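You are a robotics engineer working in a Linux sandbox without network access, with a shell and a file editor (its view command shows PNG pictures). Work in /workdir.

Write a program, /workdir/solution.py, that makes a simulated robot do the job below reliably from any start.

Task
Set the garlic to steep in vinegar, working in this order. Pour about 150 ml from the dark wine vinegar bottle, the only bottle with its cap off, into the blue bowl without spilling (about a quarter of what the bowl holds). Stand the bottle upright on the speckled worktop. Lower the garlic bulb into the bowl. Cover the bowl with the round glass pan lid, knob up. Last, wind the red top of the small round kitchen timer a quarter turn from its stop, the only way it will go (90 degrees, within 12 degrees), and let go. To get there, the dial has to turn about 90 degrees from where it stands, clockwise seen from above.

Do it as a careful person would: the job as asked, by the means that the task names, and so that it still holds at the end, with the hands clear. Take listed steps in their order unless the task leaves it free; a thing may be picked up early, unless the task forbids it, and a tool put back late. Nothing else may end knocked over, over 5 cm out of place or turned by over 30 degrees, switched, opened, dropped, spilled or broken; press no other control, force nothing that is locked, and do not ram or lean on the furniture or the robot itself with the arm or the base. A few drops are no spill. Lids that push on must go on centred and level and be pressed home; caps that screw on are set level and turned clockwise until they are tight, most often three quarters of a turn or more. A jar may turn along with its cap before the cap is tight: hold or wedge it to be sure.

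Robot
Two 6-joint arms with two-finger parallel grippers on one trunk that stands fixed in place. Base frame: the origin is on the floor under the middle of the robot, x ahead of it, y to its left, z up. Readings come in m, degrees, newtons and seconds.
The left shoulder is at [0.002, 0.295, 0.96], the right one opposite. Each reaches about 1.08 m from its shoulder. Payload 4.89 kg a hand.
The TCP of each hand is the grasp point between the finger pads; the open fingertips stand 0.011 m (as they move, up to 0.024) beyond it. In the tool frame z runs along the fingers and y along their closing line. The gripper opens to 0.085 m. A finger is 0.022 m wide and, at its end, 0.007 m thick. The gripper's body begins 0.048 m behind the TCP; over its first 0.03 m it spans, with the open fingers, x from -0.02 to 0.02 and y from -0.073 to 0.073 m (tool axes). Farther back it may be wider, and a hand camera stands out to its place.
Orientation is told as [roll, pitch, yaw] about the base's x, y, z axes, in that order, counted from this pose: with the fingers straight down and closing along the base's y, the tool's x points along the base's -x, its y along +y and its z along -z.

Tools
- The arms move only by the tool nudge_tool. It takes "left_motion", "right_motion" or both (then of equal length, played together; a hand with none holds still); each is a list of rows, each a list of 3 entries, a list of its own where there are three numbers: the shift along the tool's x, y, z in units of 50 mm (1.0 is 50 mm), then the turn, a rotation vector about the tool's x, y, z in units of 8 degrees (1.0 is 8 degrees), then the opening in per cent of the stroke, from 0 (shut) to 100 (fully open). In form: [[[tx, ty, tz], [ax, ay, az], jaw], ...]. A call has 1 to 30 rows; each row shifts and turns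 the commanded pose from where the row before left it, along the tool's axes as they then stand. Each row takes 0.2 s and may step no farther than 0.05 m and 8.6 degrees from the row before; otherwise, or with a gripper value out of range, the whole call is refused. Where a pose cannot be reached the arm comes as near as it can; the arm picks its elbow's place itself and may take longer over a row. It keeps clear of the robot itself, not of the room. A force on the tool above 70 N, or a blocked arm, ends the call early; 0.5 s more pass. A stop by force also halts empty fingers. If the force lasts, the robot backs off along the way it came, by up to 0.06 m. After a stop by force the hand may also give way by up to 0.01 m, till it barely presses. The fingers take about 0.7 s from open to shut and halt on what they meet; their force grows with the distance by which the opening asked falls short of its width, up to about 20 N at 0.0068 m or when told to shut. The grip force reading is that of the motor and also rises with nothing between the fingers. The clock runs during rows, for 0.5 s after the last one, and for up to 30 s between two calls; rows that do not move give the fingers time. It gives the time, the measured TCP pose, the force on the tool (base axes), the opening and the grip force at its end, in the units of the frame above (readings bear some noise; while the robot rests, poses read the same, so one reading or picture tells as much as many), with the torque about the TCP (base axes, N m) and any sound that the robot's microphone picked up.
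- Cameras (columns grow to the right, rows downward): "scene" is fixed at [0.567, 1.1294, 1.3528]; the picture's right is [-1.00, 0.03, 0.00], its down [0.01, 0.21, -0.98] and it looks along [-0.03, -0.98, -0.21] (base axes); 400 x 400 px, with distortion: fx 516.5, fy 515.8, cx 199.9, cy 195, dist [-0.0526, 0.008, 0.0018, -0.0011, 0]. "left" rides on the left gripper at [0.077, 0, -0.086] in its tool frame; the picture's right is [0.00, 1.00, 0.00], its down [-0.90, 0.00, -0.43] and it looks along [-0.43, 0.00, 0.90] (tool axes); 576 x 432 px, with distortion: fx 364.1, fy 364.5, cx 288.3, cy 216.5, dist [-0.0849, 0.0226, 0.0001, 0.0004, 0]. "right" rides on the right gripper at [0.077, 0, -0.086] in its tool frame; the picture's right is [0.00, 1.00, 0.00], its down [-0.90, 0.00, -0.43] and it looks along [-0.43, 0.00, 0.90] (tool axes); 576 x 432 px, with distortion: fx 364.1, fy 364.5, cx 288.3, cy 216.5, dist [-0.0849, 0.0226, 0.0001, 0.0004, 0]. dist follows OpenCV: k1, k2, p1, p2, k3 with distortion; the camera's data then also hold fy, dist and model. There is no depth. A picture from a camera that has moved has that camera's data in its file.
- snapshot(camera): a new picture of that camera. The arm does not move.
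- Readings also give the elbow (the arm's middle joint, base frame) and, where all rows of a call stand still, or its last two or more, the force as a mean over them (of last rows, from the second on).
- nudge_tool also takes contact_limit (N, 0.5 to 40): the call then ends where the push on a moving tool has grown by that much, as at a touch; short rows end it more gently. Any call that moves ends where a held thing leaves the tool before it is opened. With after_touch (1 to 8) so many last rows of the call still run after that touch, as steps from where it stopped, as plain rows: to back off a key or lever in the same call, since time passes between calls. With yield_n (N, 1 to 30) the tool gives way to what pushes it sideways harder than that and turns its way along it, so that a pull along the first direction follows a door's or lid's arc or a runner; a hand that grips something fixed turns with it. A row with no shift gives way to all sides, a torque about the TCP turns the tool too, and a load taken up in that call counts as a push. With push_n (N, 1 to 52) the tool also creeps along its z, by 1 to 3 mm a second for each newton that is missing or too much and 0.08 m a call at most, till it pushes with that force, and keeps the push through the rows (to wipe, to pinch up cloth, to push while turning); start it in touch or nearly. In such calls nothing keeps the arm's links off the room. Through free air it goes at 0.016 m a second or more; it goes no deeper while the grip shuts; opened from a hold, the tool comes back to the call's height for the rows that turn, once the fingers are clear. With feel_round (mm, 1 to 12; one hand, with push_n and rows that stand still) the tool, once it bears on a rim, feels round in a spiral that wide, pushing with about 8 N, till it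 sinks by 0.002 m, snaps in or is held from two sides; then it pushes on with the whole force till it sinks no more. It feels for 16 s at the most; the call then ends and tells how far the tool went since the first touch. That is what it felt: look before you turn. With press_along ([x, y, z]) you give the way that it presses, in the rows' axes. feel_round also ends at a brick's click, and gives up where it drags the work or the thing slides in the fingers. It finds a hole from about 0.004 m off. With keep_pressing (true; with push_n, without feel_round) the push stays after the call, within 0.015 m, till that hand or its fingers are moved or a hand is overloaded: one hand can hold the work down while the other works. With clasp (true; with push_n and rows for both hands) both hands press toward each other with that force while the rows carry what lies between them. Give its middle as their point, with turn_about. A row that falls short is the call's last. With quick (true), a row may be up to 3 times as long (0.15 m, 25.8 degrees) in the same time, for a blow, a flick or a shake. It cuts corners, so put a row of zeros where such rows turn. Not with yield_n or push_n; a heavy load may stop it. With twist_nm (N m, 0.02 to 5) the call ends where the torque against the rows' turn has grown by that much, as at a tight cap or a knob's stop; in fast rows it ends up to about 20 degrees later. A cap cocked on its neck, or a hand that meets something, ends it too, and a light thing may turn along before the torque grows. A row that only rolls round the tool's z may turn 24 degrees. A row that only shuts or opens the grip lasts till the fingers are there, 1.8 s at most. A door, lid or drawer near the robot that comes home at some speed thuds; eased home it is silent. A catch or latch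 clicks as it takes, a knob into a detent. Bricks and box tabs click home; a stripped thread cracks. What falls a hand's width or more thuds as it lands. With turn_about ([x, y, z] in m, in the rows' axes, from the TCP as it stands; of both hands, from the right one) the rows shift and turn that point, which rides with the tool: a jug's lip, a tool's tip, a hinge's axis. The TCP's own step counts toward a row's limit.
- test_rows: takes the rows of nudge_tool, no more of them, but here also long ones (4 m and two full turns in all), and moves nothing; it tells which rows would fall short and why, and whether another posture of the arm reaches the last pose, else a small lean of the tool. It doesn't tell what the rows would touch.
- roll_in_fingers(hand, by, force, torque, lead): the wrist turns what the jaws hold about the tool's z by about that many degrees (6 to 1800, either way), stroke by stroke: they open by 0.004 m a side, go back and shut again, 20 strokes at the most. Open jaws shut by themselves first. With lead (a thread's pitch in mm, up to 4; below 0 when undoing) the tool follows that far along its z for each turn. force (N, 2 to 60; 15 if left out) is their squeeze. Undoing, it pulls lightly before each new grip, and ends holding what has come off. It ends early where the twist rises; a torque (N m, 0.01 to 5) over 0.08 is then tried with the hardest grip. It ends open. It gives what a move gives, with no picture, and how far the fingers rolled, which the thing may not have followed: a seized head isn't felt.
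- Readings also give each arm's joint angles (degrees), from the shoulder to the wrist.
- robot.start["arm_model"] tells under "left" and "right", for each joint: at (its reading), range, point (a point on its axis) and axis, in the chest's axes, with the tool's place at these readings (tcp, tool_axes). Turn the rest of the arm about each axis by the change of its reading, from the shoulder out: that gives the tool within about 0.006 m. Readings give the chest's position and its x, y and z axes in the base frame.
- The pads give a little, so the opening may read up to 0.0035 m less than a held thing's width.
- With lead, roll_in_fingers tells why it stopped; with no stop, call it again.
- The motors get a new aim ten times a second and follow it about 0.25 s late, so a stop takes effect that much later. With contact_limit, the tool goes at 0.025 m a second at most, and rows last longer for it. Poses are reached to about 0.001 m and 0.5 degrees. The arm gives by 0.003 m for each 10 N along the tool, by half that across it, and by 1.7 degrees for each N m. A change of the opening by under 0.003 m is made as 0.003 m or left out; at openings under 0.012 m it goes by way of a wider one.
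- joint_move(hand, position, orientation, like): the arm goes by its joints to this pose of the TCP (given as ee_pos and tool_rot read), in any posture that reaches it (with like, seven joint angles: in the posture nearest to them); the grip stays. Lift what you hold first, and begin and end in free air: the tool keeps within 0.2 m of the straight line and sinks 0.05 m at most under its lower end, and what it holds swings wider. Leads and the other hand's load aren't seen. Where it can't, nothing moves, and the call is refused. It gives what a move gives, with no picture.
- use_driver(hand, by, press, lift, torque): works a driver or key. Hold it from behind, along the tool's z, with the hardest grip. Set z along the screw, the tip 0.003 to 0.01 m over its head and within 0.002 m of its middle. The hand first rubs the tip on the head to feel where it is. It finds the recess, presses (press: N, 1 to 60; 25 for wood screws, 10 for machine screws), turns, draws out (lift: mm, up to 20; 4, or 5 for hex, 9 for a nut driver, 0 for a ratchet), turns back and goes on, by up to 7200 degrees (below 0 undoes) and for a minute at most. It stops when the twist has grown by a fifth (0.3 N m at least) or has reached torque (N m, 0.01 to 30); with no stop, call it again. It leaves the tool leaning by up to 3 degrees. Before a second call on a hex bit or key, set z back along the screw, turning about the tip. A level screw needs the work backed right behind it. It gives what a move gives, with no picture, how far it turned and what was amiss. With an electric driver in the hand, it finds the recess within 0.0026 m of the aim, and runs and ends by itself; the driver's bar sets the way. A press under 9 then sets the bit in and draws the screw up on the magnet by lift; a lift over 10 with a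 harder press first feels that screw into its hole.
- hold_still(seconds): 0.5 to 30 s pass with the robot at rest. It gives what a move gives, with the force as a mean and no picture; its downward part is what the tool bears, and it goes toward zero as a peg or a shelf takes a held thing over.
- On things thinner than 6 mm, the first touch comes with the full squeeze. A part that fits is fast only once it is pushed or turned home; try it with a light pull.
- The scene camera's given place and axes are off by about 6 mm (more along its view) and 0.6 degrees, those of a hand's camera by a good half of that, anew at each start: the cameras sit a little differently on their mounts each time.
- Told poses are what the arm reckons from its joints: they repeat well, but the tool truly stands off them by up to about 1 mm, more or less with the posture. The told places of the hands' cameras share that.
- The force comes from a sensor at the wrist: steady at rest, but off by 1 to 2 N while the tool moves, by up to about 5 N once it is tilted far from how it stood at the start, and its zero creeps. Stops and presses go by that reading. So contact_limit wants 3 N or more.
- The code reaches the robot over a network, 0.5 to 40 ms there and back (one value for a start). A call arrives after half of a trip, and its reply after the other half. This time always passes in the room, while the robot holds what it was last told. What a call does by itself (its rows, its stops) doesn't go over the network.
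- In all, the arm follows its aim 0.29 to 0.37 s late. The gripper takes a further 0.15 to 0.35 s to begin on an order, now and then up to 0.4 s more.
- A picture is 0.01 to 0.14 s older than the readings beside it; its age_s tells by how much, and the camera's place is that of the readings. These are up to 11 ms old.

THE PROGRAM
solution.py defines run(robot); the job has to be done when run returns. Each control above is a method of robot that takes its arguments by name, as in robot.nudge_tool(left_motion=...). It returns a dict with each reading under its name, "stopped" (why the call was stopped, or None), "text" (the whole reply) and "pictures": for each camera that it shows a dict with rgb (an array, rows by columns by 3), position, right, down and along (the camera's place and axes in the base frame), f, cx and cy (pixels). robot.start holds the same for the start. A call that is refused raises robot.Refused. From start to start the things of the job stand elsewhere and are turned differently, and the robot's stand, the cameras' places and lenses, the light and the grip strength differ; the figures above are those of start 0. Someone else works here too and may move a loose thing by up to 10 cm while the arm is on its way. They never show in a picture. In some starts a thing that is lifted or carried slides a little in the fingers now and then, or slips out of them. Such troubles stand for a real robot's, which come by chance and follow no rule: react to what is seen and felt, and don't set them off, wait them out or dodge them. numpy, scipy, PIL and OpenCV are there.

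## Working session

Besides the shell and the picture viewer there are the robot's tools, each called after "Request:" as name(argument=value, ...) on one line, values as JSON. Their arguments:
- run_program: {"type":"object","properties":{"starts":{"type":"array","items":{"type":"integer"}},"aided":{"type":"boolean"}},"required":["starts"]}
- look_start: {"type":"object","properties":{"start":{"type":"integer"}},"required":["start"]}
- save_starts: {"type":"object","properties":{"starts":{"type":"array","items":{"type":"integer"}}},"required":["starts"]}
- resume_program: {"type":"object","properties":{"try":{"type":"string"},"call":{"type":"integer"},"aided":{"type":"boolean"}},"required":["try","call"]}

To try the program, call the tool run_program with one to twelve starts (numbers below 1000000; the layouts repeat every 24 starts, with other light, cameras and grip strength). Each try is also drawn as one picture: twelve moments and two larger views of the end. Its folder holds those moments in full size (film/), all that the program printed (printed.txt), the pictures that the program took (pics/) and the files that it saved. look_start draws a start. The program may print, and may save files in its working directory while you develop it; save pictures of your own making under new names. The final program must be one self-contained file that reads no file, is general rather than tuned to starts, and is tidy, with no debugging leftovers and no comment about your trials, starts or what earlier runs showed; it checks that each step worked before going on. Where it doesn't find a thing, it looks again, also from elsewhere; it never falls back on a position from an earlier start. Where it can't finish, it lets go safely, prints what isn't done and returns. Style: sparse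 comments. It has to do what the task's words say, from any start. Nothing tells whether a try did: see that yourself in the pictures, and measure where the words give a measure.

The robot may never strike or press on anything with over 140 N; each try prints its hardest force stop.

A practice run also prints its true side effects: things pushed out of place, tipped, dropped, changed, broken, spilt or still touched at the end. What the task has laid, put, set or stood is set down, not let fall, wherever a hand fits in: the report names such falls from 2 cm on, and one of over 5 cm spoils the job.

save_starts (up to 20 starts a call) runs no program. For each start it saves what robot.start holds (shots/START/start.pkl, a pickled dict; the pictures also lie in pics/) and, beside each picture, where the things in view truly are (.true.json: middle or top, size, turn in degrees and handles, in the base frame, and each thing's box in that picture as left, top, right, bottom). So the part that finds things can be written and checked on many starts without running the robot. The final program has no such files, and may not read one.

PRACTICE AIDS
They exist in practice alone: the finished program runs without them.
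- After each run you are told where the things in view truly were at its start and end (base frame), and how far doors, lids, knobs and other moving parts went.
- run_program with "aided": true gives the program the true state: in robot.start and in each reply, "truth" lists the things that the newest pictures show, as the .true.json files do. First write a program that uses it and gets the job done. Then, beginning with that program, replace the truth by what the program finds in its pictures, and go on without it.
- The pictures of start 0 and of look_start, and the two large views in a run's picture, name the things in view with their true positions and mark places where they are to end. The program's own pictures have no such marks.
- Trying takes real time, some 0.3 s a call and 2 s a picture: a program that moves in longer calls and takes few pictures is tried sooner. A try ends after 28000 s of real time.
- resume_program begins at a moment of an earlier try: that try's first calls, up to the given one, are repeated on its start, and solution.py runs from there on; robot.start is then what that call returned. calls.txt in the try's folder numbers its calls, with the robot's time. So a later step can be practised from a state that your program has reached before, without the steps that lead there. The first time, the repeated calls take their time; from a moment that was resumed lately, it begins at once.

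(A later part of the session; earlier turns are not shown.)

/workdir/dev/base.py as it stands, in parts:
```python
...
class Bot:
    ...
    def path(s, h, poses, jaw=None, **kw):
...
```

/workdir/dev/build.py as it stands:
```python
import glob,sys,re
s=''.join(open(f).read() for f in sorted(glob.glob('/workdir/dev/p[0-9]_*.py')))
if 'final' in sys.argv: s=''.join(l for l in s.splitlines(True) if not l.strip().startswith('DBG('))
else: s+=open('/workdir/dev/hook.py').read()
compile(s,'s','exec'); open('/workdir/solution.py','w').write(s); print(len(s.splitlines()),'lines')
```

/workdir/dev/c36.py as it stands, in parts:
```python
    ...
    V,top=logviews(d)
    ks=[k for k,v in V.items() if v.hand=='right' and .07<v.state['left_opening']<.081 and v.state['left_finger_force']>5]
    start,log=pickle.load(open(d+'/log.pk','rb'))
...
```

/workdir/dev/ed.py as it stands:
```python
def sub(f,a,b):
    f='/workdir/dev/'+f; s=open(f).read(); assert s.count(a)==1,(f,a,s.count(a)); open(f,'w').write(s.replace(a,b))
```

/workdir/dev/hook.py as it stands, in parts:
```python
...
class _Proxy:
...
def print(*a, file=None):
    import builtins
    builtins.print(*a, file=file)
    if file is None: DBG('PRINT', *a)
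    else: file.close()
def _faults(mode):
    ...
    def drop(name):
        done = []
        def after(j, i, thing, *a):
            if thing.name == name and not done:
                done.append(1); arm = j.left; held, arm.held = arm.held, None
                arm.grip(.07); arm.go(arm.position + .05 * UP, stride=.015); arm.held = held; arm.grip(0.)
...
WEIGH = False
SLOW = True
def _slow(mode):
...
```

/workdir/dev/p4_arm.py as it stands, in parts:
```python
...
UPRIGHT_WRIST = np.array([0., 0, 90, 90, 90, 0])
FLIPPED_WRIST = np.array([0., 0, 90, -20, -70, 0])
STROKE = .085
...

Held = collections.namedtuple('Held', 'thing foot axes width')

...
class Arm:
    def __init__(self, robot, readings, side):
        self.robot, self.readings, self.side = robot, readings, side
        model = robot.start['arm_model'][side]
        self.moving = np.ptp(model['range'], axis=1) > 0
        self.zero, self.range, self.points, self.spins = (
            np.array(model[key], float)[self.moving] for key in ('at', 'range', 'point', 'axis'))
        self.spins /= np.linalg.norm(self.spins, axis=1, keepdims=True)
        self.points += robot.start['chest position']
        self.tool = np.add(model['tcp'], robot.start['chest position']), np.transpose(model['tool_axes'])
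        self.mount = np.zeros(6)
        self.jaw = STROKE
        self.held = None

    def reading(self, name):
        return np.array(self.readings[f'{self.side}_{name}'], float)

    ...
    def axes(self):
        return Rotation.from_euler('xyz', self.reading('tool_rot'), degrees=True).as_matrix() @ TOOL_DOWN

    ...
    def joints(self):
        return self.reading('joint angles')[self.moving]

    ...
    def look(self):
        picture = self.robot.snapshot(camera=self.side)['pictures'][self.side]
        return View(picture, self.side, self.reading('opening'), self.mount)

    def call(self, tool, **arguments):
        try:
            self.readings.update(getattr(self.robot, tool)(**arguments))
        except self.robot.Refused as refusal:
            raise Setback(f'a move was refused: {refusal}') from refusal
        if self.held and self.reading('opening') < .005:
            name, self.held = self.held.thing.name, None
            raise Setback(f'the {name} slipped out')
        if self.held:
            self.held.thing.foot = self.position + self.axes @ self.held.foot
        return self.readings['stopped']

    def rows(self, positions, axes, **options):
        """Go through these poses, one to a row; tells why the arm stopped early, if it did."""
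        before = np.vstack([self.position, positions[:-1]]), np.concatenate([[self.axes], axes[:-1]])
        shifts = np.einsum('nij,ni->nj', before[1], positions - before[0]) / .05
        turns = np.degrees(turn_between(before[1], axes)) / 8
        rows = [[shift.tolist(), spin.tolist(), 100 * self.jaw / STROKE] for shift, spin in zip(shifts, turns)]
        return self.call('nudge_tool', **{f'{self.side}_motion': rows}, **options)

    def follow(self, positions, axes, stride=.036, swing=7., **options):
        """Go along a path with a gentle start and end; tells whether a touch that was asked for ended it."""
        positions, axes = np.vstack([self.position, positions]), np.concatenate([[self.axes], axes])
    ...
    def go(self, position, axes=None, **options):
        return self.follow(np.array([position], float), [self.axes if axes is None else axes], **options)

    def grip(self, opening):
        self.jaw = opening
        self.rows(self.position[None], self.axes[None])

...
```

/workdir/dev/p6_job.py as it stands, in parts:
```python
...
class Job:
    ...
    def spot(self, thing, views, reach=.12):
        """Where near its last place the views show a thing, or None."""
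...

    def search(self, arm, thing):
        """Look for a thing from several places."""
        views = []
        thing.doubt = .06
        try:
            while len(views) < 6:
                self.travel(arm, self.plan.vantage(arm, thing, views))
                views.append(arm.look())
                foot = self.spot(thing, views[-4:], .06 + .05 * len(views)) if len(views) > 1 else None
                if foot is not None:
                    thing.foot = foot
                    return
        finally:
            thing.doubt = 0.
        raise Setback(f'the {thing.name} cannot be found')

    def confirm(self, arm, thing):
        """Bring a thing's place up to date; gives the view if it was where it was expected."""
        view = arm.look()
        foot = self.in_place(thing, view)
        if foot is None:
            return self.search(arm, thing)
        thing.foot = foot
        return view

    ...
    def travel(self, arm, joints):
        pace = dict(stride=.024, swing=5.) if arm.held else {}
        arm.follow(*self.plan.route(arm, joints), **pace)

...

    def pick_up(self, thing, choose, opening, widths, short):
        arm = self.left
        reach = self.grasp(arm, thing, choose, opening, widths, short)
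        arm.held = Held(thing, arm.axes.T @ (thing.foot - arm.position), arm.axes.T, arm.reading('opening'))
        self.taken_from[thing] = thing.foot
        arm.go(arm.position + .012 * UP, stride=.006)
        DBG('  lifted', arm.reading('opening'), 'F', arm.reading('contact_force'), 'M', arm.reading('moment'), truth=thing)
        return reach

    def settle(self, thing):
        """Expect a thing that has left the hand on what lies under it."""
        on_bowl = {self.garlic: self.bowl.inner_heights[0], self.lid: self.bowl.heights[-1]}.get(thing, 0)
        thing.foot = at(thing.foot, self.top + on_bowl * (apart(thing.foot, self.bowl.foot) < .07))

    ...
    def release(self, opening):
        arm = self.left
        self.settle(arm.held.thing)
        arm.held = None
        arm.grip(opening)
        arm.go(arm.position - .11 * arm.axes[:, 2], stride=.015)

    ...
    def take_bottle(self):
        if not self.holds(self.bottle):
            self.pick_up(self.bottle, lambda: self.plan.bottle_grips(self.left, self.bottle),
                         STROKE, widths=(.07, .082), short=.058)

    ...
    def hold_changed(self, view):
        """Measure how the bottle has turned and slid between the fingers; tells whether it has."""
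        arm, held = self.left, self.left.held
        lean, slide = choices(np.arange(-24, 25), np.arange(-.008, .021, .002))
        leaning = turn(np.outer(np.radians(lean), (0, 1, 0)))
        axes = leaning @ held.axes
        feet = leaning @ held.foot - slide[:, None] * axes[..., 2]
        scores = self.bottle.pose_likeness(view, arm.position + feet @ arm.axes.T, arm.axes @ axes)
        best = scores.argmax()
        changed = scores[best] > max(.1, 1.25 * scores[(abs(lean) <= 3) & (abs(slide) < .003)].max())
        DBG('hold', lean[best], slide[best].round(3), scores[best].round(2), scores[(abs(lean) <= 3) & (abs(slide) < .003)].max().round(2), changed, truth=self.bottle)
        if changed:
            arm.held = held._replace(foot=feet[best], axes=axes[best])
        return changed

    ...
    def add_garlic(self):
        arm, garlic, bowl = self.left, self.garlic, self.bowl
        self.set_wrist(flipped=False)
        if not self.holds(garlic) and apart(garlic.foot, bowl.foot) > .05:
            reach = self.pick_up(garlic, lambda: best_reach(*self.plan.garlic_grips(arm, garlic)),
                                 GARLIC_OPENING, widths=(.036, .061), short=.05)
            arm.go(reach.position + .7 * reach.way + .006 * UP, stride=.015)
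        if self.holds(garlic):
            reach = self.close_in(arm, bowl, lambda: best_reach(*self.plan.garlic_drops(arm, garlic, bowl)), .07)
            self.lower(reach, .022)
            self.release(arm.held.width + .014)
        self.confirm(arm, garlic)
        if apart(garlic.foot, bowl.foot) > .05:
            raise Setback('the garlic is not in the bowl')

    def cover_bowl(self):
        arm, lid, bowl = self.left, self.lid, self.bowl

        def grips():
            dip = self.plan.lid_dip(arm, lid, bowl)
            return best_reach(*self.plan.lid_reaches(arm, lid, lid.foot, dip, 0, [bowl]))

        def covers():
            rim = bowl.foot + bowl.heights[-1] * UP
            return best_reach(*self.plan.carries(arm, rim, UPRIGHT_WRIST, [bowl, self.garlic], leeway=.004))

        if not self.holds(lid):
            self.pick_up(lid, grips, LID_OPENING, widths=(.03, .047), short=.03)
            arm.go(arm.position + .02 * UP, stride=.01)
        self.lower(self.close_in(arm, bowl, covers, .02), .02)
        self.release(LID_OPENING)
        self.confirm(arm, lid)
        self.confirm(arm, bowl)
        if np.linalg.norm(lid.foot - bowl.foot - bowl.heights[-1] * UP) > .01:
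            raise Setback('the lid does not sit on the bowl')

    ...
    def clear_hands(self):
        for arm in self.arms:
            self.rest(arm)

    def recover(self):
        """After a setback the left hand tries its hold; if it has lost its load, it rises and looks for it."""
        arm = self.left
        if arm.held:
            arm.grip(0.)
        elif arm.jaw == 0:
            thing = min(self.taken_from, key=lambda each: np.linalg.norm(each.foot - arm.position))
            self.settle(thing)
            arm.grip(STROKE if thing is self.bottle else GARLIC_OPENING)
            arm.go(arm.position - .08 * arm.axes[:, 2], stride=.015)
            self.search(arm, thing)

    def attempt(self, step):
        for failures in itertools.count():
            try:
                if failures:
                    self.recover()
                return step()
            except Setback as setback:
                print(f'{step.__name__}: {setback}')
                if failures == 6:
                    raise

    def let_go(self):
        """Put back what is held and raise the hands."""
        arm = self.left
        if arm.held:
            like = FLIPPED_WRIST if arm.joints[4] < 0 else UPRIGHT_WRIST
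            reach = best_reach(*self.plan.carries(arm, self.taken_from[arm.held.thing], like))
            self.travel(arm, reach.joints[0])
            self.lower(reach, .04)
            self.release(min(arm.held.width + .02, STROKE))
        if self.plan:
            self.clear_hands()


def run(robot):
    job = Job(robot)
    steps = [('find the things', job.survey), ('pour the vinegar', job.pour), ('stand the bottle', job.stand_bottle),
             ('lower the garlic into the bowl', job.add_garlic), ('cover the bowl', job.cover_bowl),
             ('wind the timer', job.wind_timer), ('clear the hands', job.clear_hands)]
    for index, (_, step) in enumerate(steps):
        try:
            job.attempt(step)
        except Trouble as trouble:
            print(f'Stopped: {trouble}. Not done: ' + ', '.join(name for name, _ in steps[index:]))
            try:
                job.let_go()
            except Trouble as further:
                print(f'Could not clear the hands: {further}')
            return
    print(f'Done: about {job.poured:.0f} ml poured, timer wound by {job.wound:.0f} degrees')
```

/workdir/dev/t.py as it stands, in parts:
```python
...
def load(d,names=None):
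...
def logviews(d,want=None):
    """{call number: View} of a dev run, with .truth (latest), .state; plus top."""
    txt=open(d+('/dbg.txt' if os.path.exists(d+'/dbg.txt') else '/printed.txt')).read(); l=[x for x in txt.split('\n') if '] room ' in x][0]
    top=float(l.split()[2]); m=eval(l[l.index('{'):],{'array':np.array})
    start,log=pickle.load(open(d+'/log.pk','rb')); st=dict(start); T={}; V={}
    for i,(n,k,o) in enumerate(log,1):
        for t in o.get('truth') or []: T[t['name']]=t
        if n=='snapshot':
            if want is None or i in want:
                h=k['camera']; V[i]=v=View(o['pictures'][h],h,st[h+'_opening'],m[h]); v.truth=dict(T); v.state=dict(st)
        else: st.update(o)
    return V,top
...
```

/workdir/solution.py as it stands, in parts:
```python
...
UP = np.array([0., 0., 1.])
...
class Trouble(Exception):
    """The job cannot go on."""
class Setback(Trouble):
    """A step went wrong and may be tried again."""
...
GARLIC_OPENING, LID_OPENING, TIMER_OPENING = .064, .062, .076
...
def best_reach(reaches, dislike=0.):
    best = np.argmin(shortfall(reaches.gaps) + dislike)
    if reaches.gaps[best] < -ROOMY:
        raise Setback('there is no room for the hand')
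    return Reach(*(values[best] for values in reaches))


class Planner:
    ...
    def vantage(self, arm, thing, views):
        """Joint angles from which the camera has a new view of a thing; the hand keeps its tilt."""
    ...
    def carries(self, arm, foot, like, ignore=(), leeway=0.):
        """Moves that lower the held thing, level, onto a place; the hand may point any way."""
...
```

View /workdir/dev/m.png

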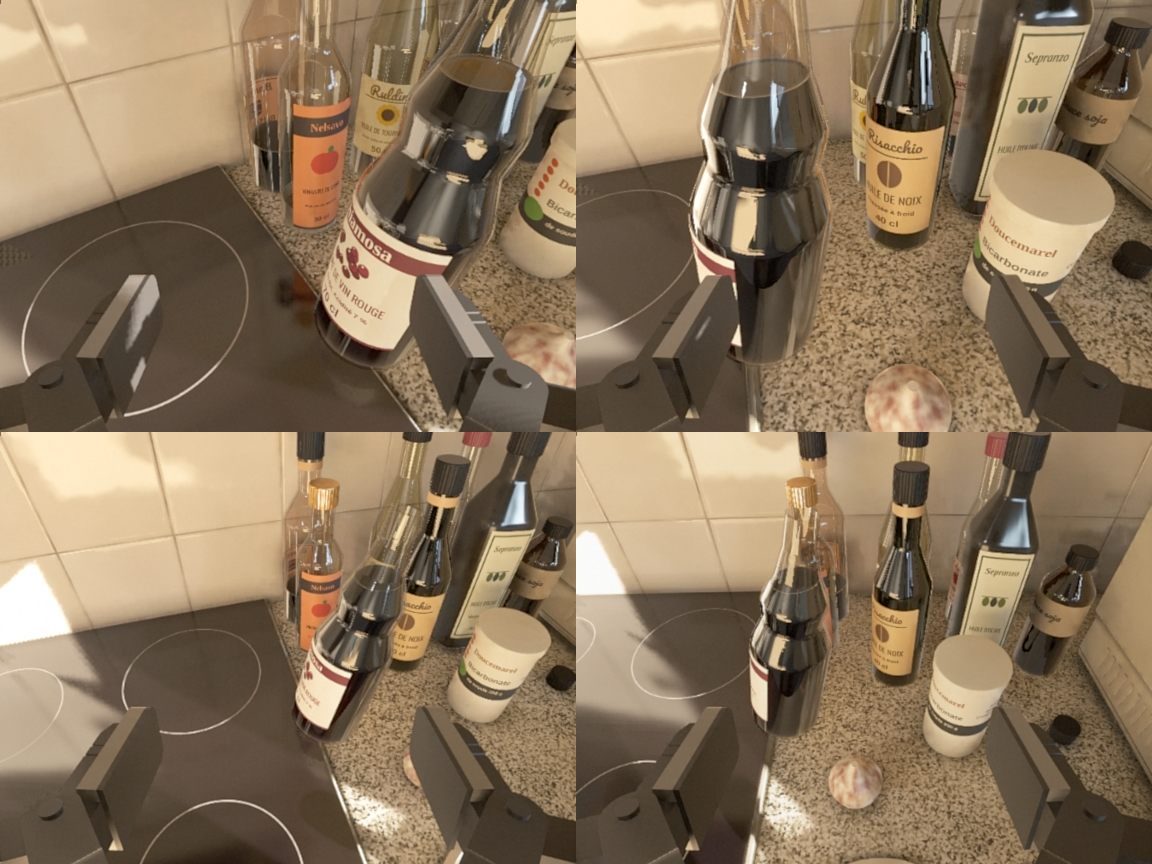

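```bash
cd /workdir/dev
python3 - <<'EOF'
from t import *
import collections
R=collections.defaultdict(list); S=collections.defaultdict(list)
for d in sorted(glob.glob('../runs/01[0-47]_*')):
    L=open(d+'/dbg.txt').read().split('\n'); num=lambda l:int(l[1:l.index(']')])
    if 'mode' in L[0] and 'slow' not in L[0]: continue
    start,log=pickle.load(open(d+'/log.pk','rb'))
    for i,l in enumerate(L):
        if '] grasp ' in l and 'timer' not in l:
            name=l.split()[2]; a=num(L[i+1]); e=[num(x) for x in L[i:] if f'set down {name}' in x]
            if not e: continue
            ops=[o['left_opening'] for n,k,o in log[a-1:e[0]] if n!='snapshot']
            R[name].append((1e3*ops[0],1e3*(min(ops)-ops[0]),1e3*(max(ops)-ops[0])))
        if '] set down' in l:
            name=l.split()[3]; x=[x for x in L[i:] if f'spot {name} 1' in x]
            if x: S[name].append(float(x[0].split('home')[1].split()[0]))
for k,v in R.items(): v=np.array(v); print(k,len(v),'width',v[:,0].min(),v[:,0].max(),'drop',np.sort(v[:,1])[:5].round(1),'rise',v[:,2].max().round(1))
for k,v in S.items(): print(k,np.sort(v)[:6],np.median(v))
EOF
```

```text
bottle 30 width 75.89999999999999 77.7 drop [-1.2 -1.1 -0.4 -0.4 -0.4] rise 0.0
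garlic 28 width 51.5 66.4 drop [-14.8  -0.9  -0.8  -0.6  -0.4] rise 0.0
lid 27 width 40.300000000000004 40.9 drop [-0.5  0.   0.   0.   0. ] rise 0.5
bottle [0.28 0.39 0.41 0.45 0.45 0.46] 0.7
garlic [0.05 0.57 0.6  0.61 0.62 0.64] 0.69
lid [0.63 0.64 0.64 0.65 0.66 0.67] 0.71
```

```bash
cd /workdir/dev && cat > /tmp/e.py <<'EOF'
import sys; sys.path.insert(0,'/workdir/dev')
from ed import sub
sub('p4_arm.py', "Held = collections.namedtuple('Held', 'thing foot axes width')", "Held = collections.namedtuple('Held', 'thing foot axes width loose', defaults=[False])")
sub('p4_arm.py', "        self.held = None\n\n    def reading", "        self.held = self.lost = None\n\n    def reading")
sub('p4_arm.py', """        if self.held and self.reading('opening') < .005:
            name, self.held = self.held.thing.name, None
            raise Setback(f'the {name} slipped out')
        if self.held:
            self.held.thing.foot = self.position + self.axes @ self.held.foot
        return self.readings['stopped']
""", """        if self.held:
            self.check_hold()
        return self.readings['stopped']

    def check_hold(self):
        thing, opening = self.held.thing, self.reading('opening')
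        thing.foot = self.position + self.axes @ self.held.foot
        if opening < .005:
            self.held, self.lost = None, thing
            raise Setback(f'the {thing.name} slipped out')
        if opening < self.held.width - .005:
            self.held = self.held._replace(width=opening, loose=True)
            raise Setback(f'the {thing.name} is slipping')
""")
s=open('p6_job.py').read()
a=s.index("    def search(self, arm, thing):"); b=s.index("    def confirm(self, arm, thing):")
s=s[:a]+'''    def search(self, arm, thing):
        """Look for a thing from several places; till it is found, the arms keep wide of it."""
        views = []
        arm.lost, thing.doubt = thing, .06
        while len(views) < 10:
            self.travel(arm, self.plan.vantage(arm, thing, views))
            views.append(arm.look())
            foot = self.spot(thing, views[-4:], min(.06 + .05 * len(views), .36)) if len(views) > 1 else None
            if foot is not None:
                arm.lost, thing.doubt, thing.foot = None, 0., foot
                return
        raise Trouble(f'the {thing.name} cannot be found')

'''+s[b:]
a=s.index("    def recover(self):"); b=s.index("    def attempt(self, step):")
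s=s[:a]+'''    def put_back(self):
        """Let go of the held thing where it stands or, if it hangs, where it was taken from."""
        arm, thing = self.left, self.left.held.thing
        if not arm.go(arm.position - .008 * UP, stride=.003, contact_limit=4):
            like = FLIPPED_WRIST if arm.joints[4] < 0 else UPRIGHT_WRIST
            reach = best_reach(*self.plan.carries(arm, self.taken_from[thing] + .05 * UP, like))
            self.travel(arm, reach.joints[0])
            arm.go(reach.position - .065 * UP, reach.axes, stride=.003, contact_limit=4)
        self.release(GARLIC_OPENING if thing is self.garlic else STROKE)

    def recover(self):
        """After a setback a doubtful hold is given up, and what is lost is looked for."""
        hand = self.left
        if hand.held:
            hand.grip(0.)
            if hand.held.loose:
                self.put_back()
        elif hand.lost and hand.jaw == 0:
            self.settle(hand.lost)
            hand.go(hand.position - .08 * hand.axes[:, 2], stride=.015)
            hand.grip(GARLIC_OPENING)
        for arm in self.arms:
            if arm.lost:
                self.search(arm, arm.lost)

'''+s[b:]
a=s.index("    def let_go(self):"); b=s.index("def run(robot):")
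s=s[:a]+'''    def let_go(self):
        if self.left.held:
            self.put_back()
        if self.plan:
            self.clear_hands()


'''+s[b:]
open('p6_job.py','w').write(s)
sub('p6_job.py', "def pick_up(self, thing, choose, opening, widths, short):", "def pick_up(self, thing, choose, opening, widths, short, lift):")
sub('p6_job.py', "        arm.go(arm.position + .012 * UP, stride=.006)\n", "        arm.go(arm.position + lift * UP, stride=.008)\n")
sub('p6_job.py', "STROKE, widths=(.07, .082), short=.058)", "STROKE, widths=(.07, .082), short=.058, lift=.045)")
sub('p6_job.py', "widths=(.036, .061), short=.05)", "widths=(.036, .061), short=.05, lift=.012)")
sub('p6_job.py', """widths=(.03, .047), short=.03)
            arm.go(arm.position + .02 * UP, stride=.01)
""", """widths=(.03, .047), short=.03, lift=.032)
""")
sub('p6_job.py', "np.arange(-.008, .021, .002)", "np.arange(-.008, .033, .002)")
sub('hook.py', "SLOW = True", "SLOW = False")
sub('hook.py', "def after(j, i, thing, *a):", "def after(j, i, thing, *a, **k):")
EOF
python3 /tmp/e.py; cd ..; python3 dev/build.py; sed -n '/    def pour(self)/,/    def tip/p' solution.py
```

```text
1537 lines
    def pour(self):
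        if self.poured > ENOUGH:
            return
        self.watch_bowl()
        self.take_bottle()
        poses, view = self.present_bottle()
        if self.poured == 0:
            self.empty_bowl = view, self.bowl.foot
        self.bottle.dark_to = .13
        try:
            self.top_up(poses, self.dose(poses))
        finally:
            if self.left.held:
                self.tip(poses, 0)

    def tip(self, poses, tilt, swing=3.5):
```

Request:
run_program(starts=[31], aided=true)

```text
start 31: the program ran to its end; ended at 292 s after 182 calls; force stops 0; side effects: none; picture: runs/018_start31/film.png
truly, at the start (base frame, m): wine vinegar bottle middle [0.804, 0.11, 1.071], turned -159.0 degrees; cereal bowl middle [0.516, -0.149, 0.979], turned -96.0 degrees; corner worktop top [0.68, -0.24, 0.945], turned -90.0 degrees; garlic bulb middle [0.659, 0.062, 0.973], turned -10.0 degrees; saucepan lid middle [0.5, 0.04, 0.974], turned -90.0 degrees; dial middle [0.439, -0.333, 0.993], turned to 0.0 degrees (shut 0.0, open 355.0); kitchen timer middle [0.439, -0.333, 0.962], turned 54.0 degrees; mixer lid middle [0.72, -0.37, 1.26], turned -90.0 degrees; front large ring knob middle [0.39, 0.54, 0.872], turned to 0.0 degrees (shut 0.0, open 150.0); mixer jug middle [0.667, -0.37, 1.129], turned -90.0 degrees
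truly, at the end (base frame, m): wine vinegar bottle middle [0.784, 0.108, 1.071], turned -158.0 degrees; cereal bowl middle [0.516, -0.149, 0.979], turned -96.0 degrees; corner worktop top [0.68, -0.24, 0.945], turned -90.0 degrees; garlic bulb middle [0.516, -0.149, 0.981], turned -30.0 degrees; saucepan lid middle [0.516, -0.149, 1.042], turned -70.0 degrees; dial middle [0.439, -0.333, 0.993], turned to 90.6 degrees (shut 0.0, open 355.0); jug mixer plug middle [0.47, -0.628, 1.1], turned 180.0 degrees; mixer lid middle [0.72, -0.37, 1.26], turned -90.0 degrees; mixer jug middle [0.667, -0.37, 1.129], turned -90.0 degrees; mixer dial middle [0.529, -0.43, 0.989], turned to 0.0 degrees (shut 0.0, open 90.0); kitchen timer middle [0.439, -0.333, 0.962], turned 53.0 degrees; jug mixer cord middle [0.523, -0.584, 0.972]; jug mixer middle [0.694, -0.37, 1.101], turned -90.0 degrees; back small ring knob middle [0.39, 0.31, 0.872], turned to 0.0 degrees (shut 0.0, open 150.0); back large ring knob middle [0.39, 0.195, 0.872], turned to 0.0 degrees (shut 0.0, open 150.0); front small ring knob middle [0.39, 0.425, 0.872], turned to 0.0 degrees (shut 0.0, open 150.0)
truly, parts that move: dial turns from 0 (shut) to 355 (open) degrees: 0 at the start, 0 to 91.4 on the way, 90.6 at the end; front large ring knob turns from 0 (shut) to 150 (open) degrees: 0 at the start, 0 to 0 on the way, 0 at the end; back small ring knob turns from 0 (shut) to 150 (open) degrees: 0 at the start, 0 to 0 on the way, 0 at the end; back large ring knob turns from 0 (shut) to 150 (open) degrees: 0 at the start, 0 to 0 on the way, 0 at the end; front small ring knob turns from 0 (shut) to 150 (open) degrees: 0 at the start, 0 to 0 on the way, 0 at the end; mixer dial turns from 0 (shut) to 90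 (open) degrees: 0 at the start, 0 to 0 on the way, 0 at the end; top corner unit drawer slides from 0 (shut) to 475 (open) mm: 0 at the start, 0 to 0 on the way, 0 at the end; oven temperature dial turns from 0 (shut) to 260 (open) degrees: 0 at the start, 0 to 0 on the way, 0 at the end
Done: about 156 ml poured, timer wound by 92 degrees
cpu 67 calls 182 rss 300
```

```bash
cd /workdir && cat dev/hook.py && wc -l dev/p*.py
```

```text
# ---- dev only ----
import pickle, time as _time
np.set_printoptions(precision=4, suppress=True, linewidth=170)
FAULTS = False
_T = {}
_NM = {'bottle': 'wine vinegar bottle', 'bowl': 'cereal bowl', 'lid': 'saucepan lid', 'garlic': 'garlic bulb', 'timer': 'dial'}
_LOG = []
def DBG(*a, truth=None, room=None):
    if truth is not None and _NM[truth.name] in _T:
        t = _T[_NM[truth.name]]; a += ('TRUE', t['centre'], t.get('tilt'), t.get('now', ''))
    if room is not None:
        H = (room.distance < 0).sum(2) * room.LAYER
        im = cv2.applyColorMap((H / .39 * 255).astype(np.uint8), cv2.COLORMAP_TURBO); im[H == 0] = 40; im[(H == 0) & room.bare[::3, ::3]] = 110
        cv2.imwrite('room.png', im)
    print(f'[{len(_LOG)}]', *a, file=open('dbg.txt', 'a'))
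class _Proxy:
    def __init__(s, r): s.r = r; s.start = r.start; s.Refused = r.Refused
    def __getattr__(s, n):
        def f(**k):
            o = getattr(s.r, n)(**k)
            _LOG.append((n, k, o))
            for t in o.get('truth') or []: _T[t['name']] = t
            if o.get('stopped') and not k.get('contact_limit'): print('   STOPPED', o['stopped'])
            for l in o.get('text', '').split('\n'):
                if 'microphone' in l or 'sound' in l or 'heard' in l: print('   SOUND', l[:200])
            return o
        return f
_run = run
def print(*a, file=None):
    import builtins
    builtins.print(*a, file=file)
    if file is None: DBG('PRINT', *a)
    else: file.close()
def _faults(mode):
    DBG('mode', mode)
    def twist(arm, deg):
        T = turn(np.radians([0, deg, 0])); arm.held = arm.held._replace(foot=T @ arm.held.foot, axes=T @ arm.held.axes)
    def wrap(cls, name, before=None, after=None):
        f = getattr(cls, name); n = [0]
        def g(s, *a, **k):
            n[0] += 1; i = n[0]
            if before: before(s, i, *a)
            r = f(s, *a, **k)
            if after: after(s, i, *a)
            return r
        g.__name__ = name; setattr(cls, name, g)
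    def drop(name):
        done = []
        def after(j, i, thing, *a, **k):
            if thing.name == name and not done:
                done.append(1); arm = j.left; held, arm.held = arm.held, None
                arm.grip(.07); arm.go(arm.position + .05 * UP, stride=.015); arm.held = held; arm.grip(0.)
        wrap(Job, 'pick_up', after=after)
    def shift(step, name, d):
        def before(j, i):
            if i == 1: t = getattr(j, name); t.foot = t.foot + np.r_[d, 0]
        wrap(Job, step, before=before)
    if mode in (0, 1): wrap(Job, 'take_bottle', after=lambda j, i: i == 1 and twist(j.left, 13 if mode else -13))
    if mode in (2, 3):
        st = []
        wrap(Job, 'stand_bottle', before=lambda j, i: st.append(1))
        wrap(Job, 'present_bottle', after=lambda j, i: st == [1] and (st.append(1), twist(j.left, 12 if mode == 2 else -12)))
    if mode in (0, 2): drop('garlic'); shift('wind_timer', 'timer', (.03, .06))
    if mode in (1, 3): drop('lid'); shift('add_garlic', 'bowl', (-.04, -.05))
    if mode == 2: shift('take_bottle', 'bottle', (-.06, .02))
    if mode == 3: shift('pour', 'bowl', (-.03, -.07))
WEIGH = False
SLOW = False
def _slow(mode):
    global AFTERFLOW
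    DBG('slow mode', mode); rng = np.random.default_rng(mode); g = Job.gauge
    def gauge(j):
        r = g(j)
        if mode >= 1: _time.sleep(rng.choice([.4, .5, .6, 2.5]))
        return r
    Job.gauge = gauge
    if mode == 0: AFTERFLOW = 45
    for n in ('add_garlic', 'cover_bowl', 'wind_timer'): setattr(Job, n, lambda j: None)
def _weigh(j, label):
    """bottle stands on the worktop between shut fingers; compare lifted with and without it"""
    arm = j.left; held, arm.held = arm.held, None
    p, ax = arm.position, arm.axes; out = []
    def mean():
        arm.call('hold_still', seconds=.5); arm.call('hold_still', seconds=1); return arm.reading('mean force')[2]
    for _ in range(4):
        arm.grip(STROKE); arm.go(p + .008 * UP, ax, stride=.004); a = mean(); arm.go(p, ax, stride=.004)
        arm.grip(0.); arm.go(p + .008 * UP, ax, stride=.004); b = mean()
        arm.go(p - .003 * UP, ax, stride=.003, contact_limit=4); out += [a, b]
    arm.grip(STROKE); arm.go(p + .008 * UP, ax, stride=.004); out.append(mean()); arm.go(p, ax, stride=.004); arm.grip(0.)
    o = np.array(out); w = (o[:-1:2] + o[2::2]) / 2 - o[1::2]
    print('WEIGHT', label, w.round(2), w.mean().round(3)); arm.held = held
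def _weighing():
    g, r = Job.grasp, Job.release
    def grasp(j, arm, thing, *a, **k):
        reach = g(j, arm, thing, *a, **k)
        if thing is j.bottle: _weigh(j, 'before')
        return reach
    def release(j, opening):
        if j.left.held.thing is j.bottle: _weigh(j, 'after')
        r(j, opening)
    Job.grasp, Job.release = grasp, release
    for n in ('add_garlic', 'cover_bowl', 'wind_timer'): setattr(Job, n, lambda j: None)
def run(robot):
    if WEIGH: _weighing()
    if SLOW: _slow(int(abs(robot.start['left_ee_pos'][0]) * 1e4) % 4)
    if FAULTS: _faults(int(abs(robot.start['left_ee_pos'][0]) * 1e4) % 4)
    try: _run(_Proxy(robot))
    finally:
        pickle.dump((robot.start, _LOG), open('log.pk', 'wb')); print('cpu', round(_time.process_time()), 'calls', len(_LOG), 'rss', __import__('resource').getrusage(0).ru_maxrss // 1024)
   89 dev/p0_head.py
  165 dev/p1_view.py
  208 dev/p2_find.py
   75 dev/p3_room.py
  169 dev/p4_arm.py
  242 dev/p5_plan.py
  478 dev/p6_job.py
   25 dev/prof.py
 1451 total
```

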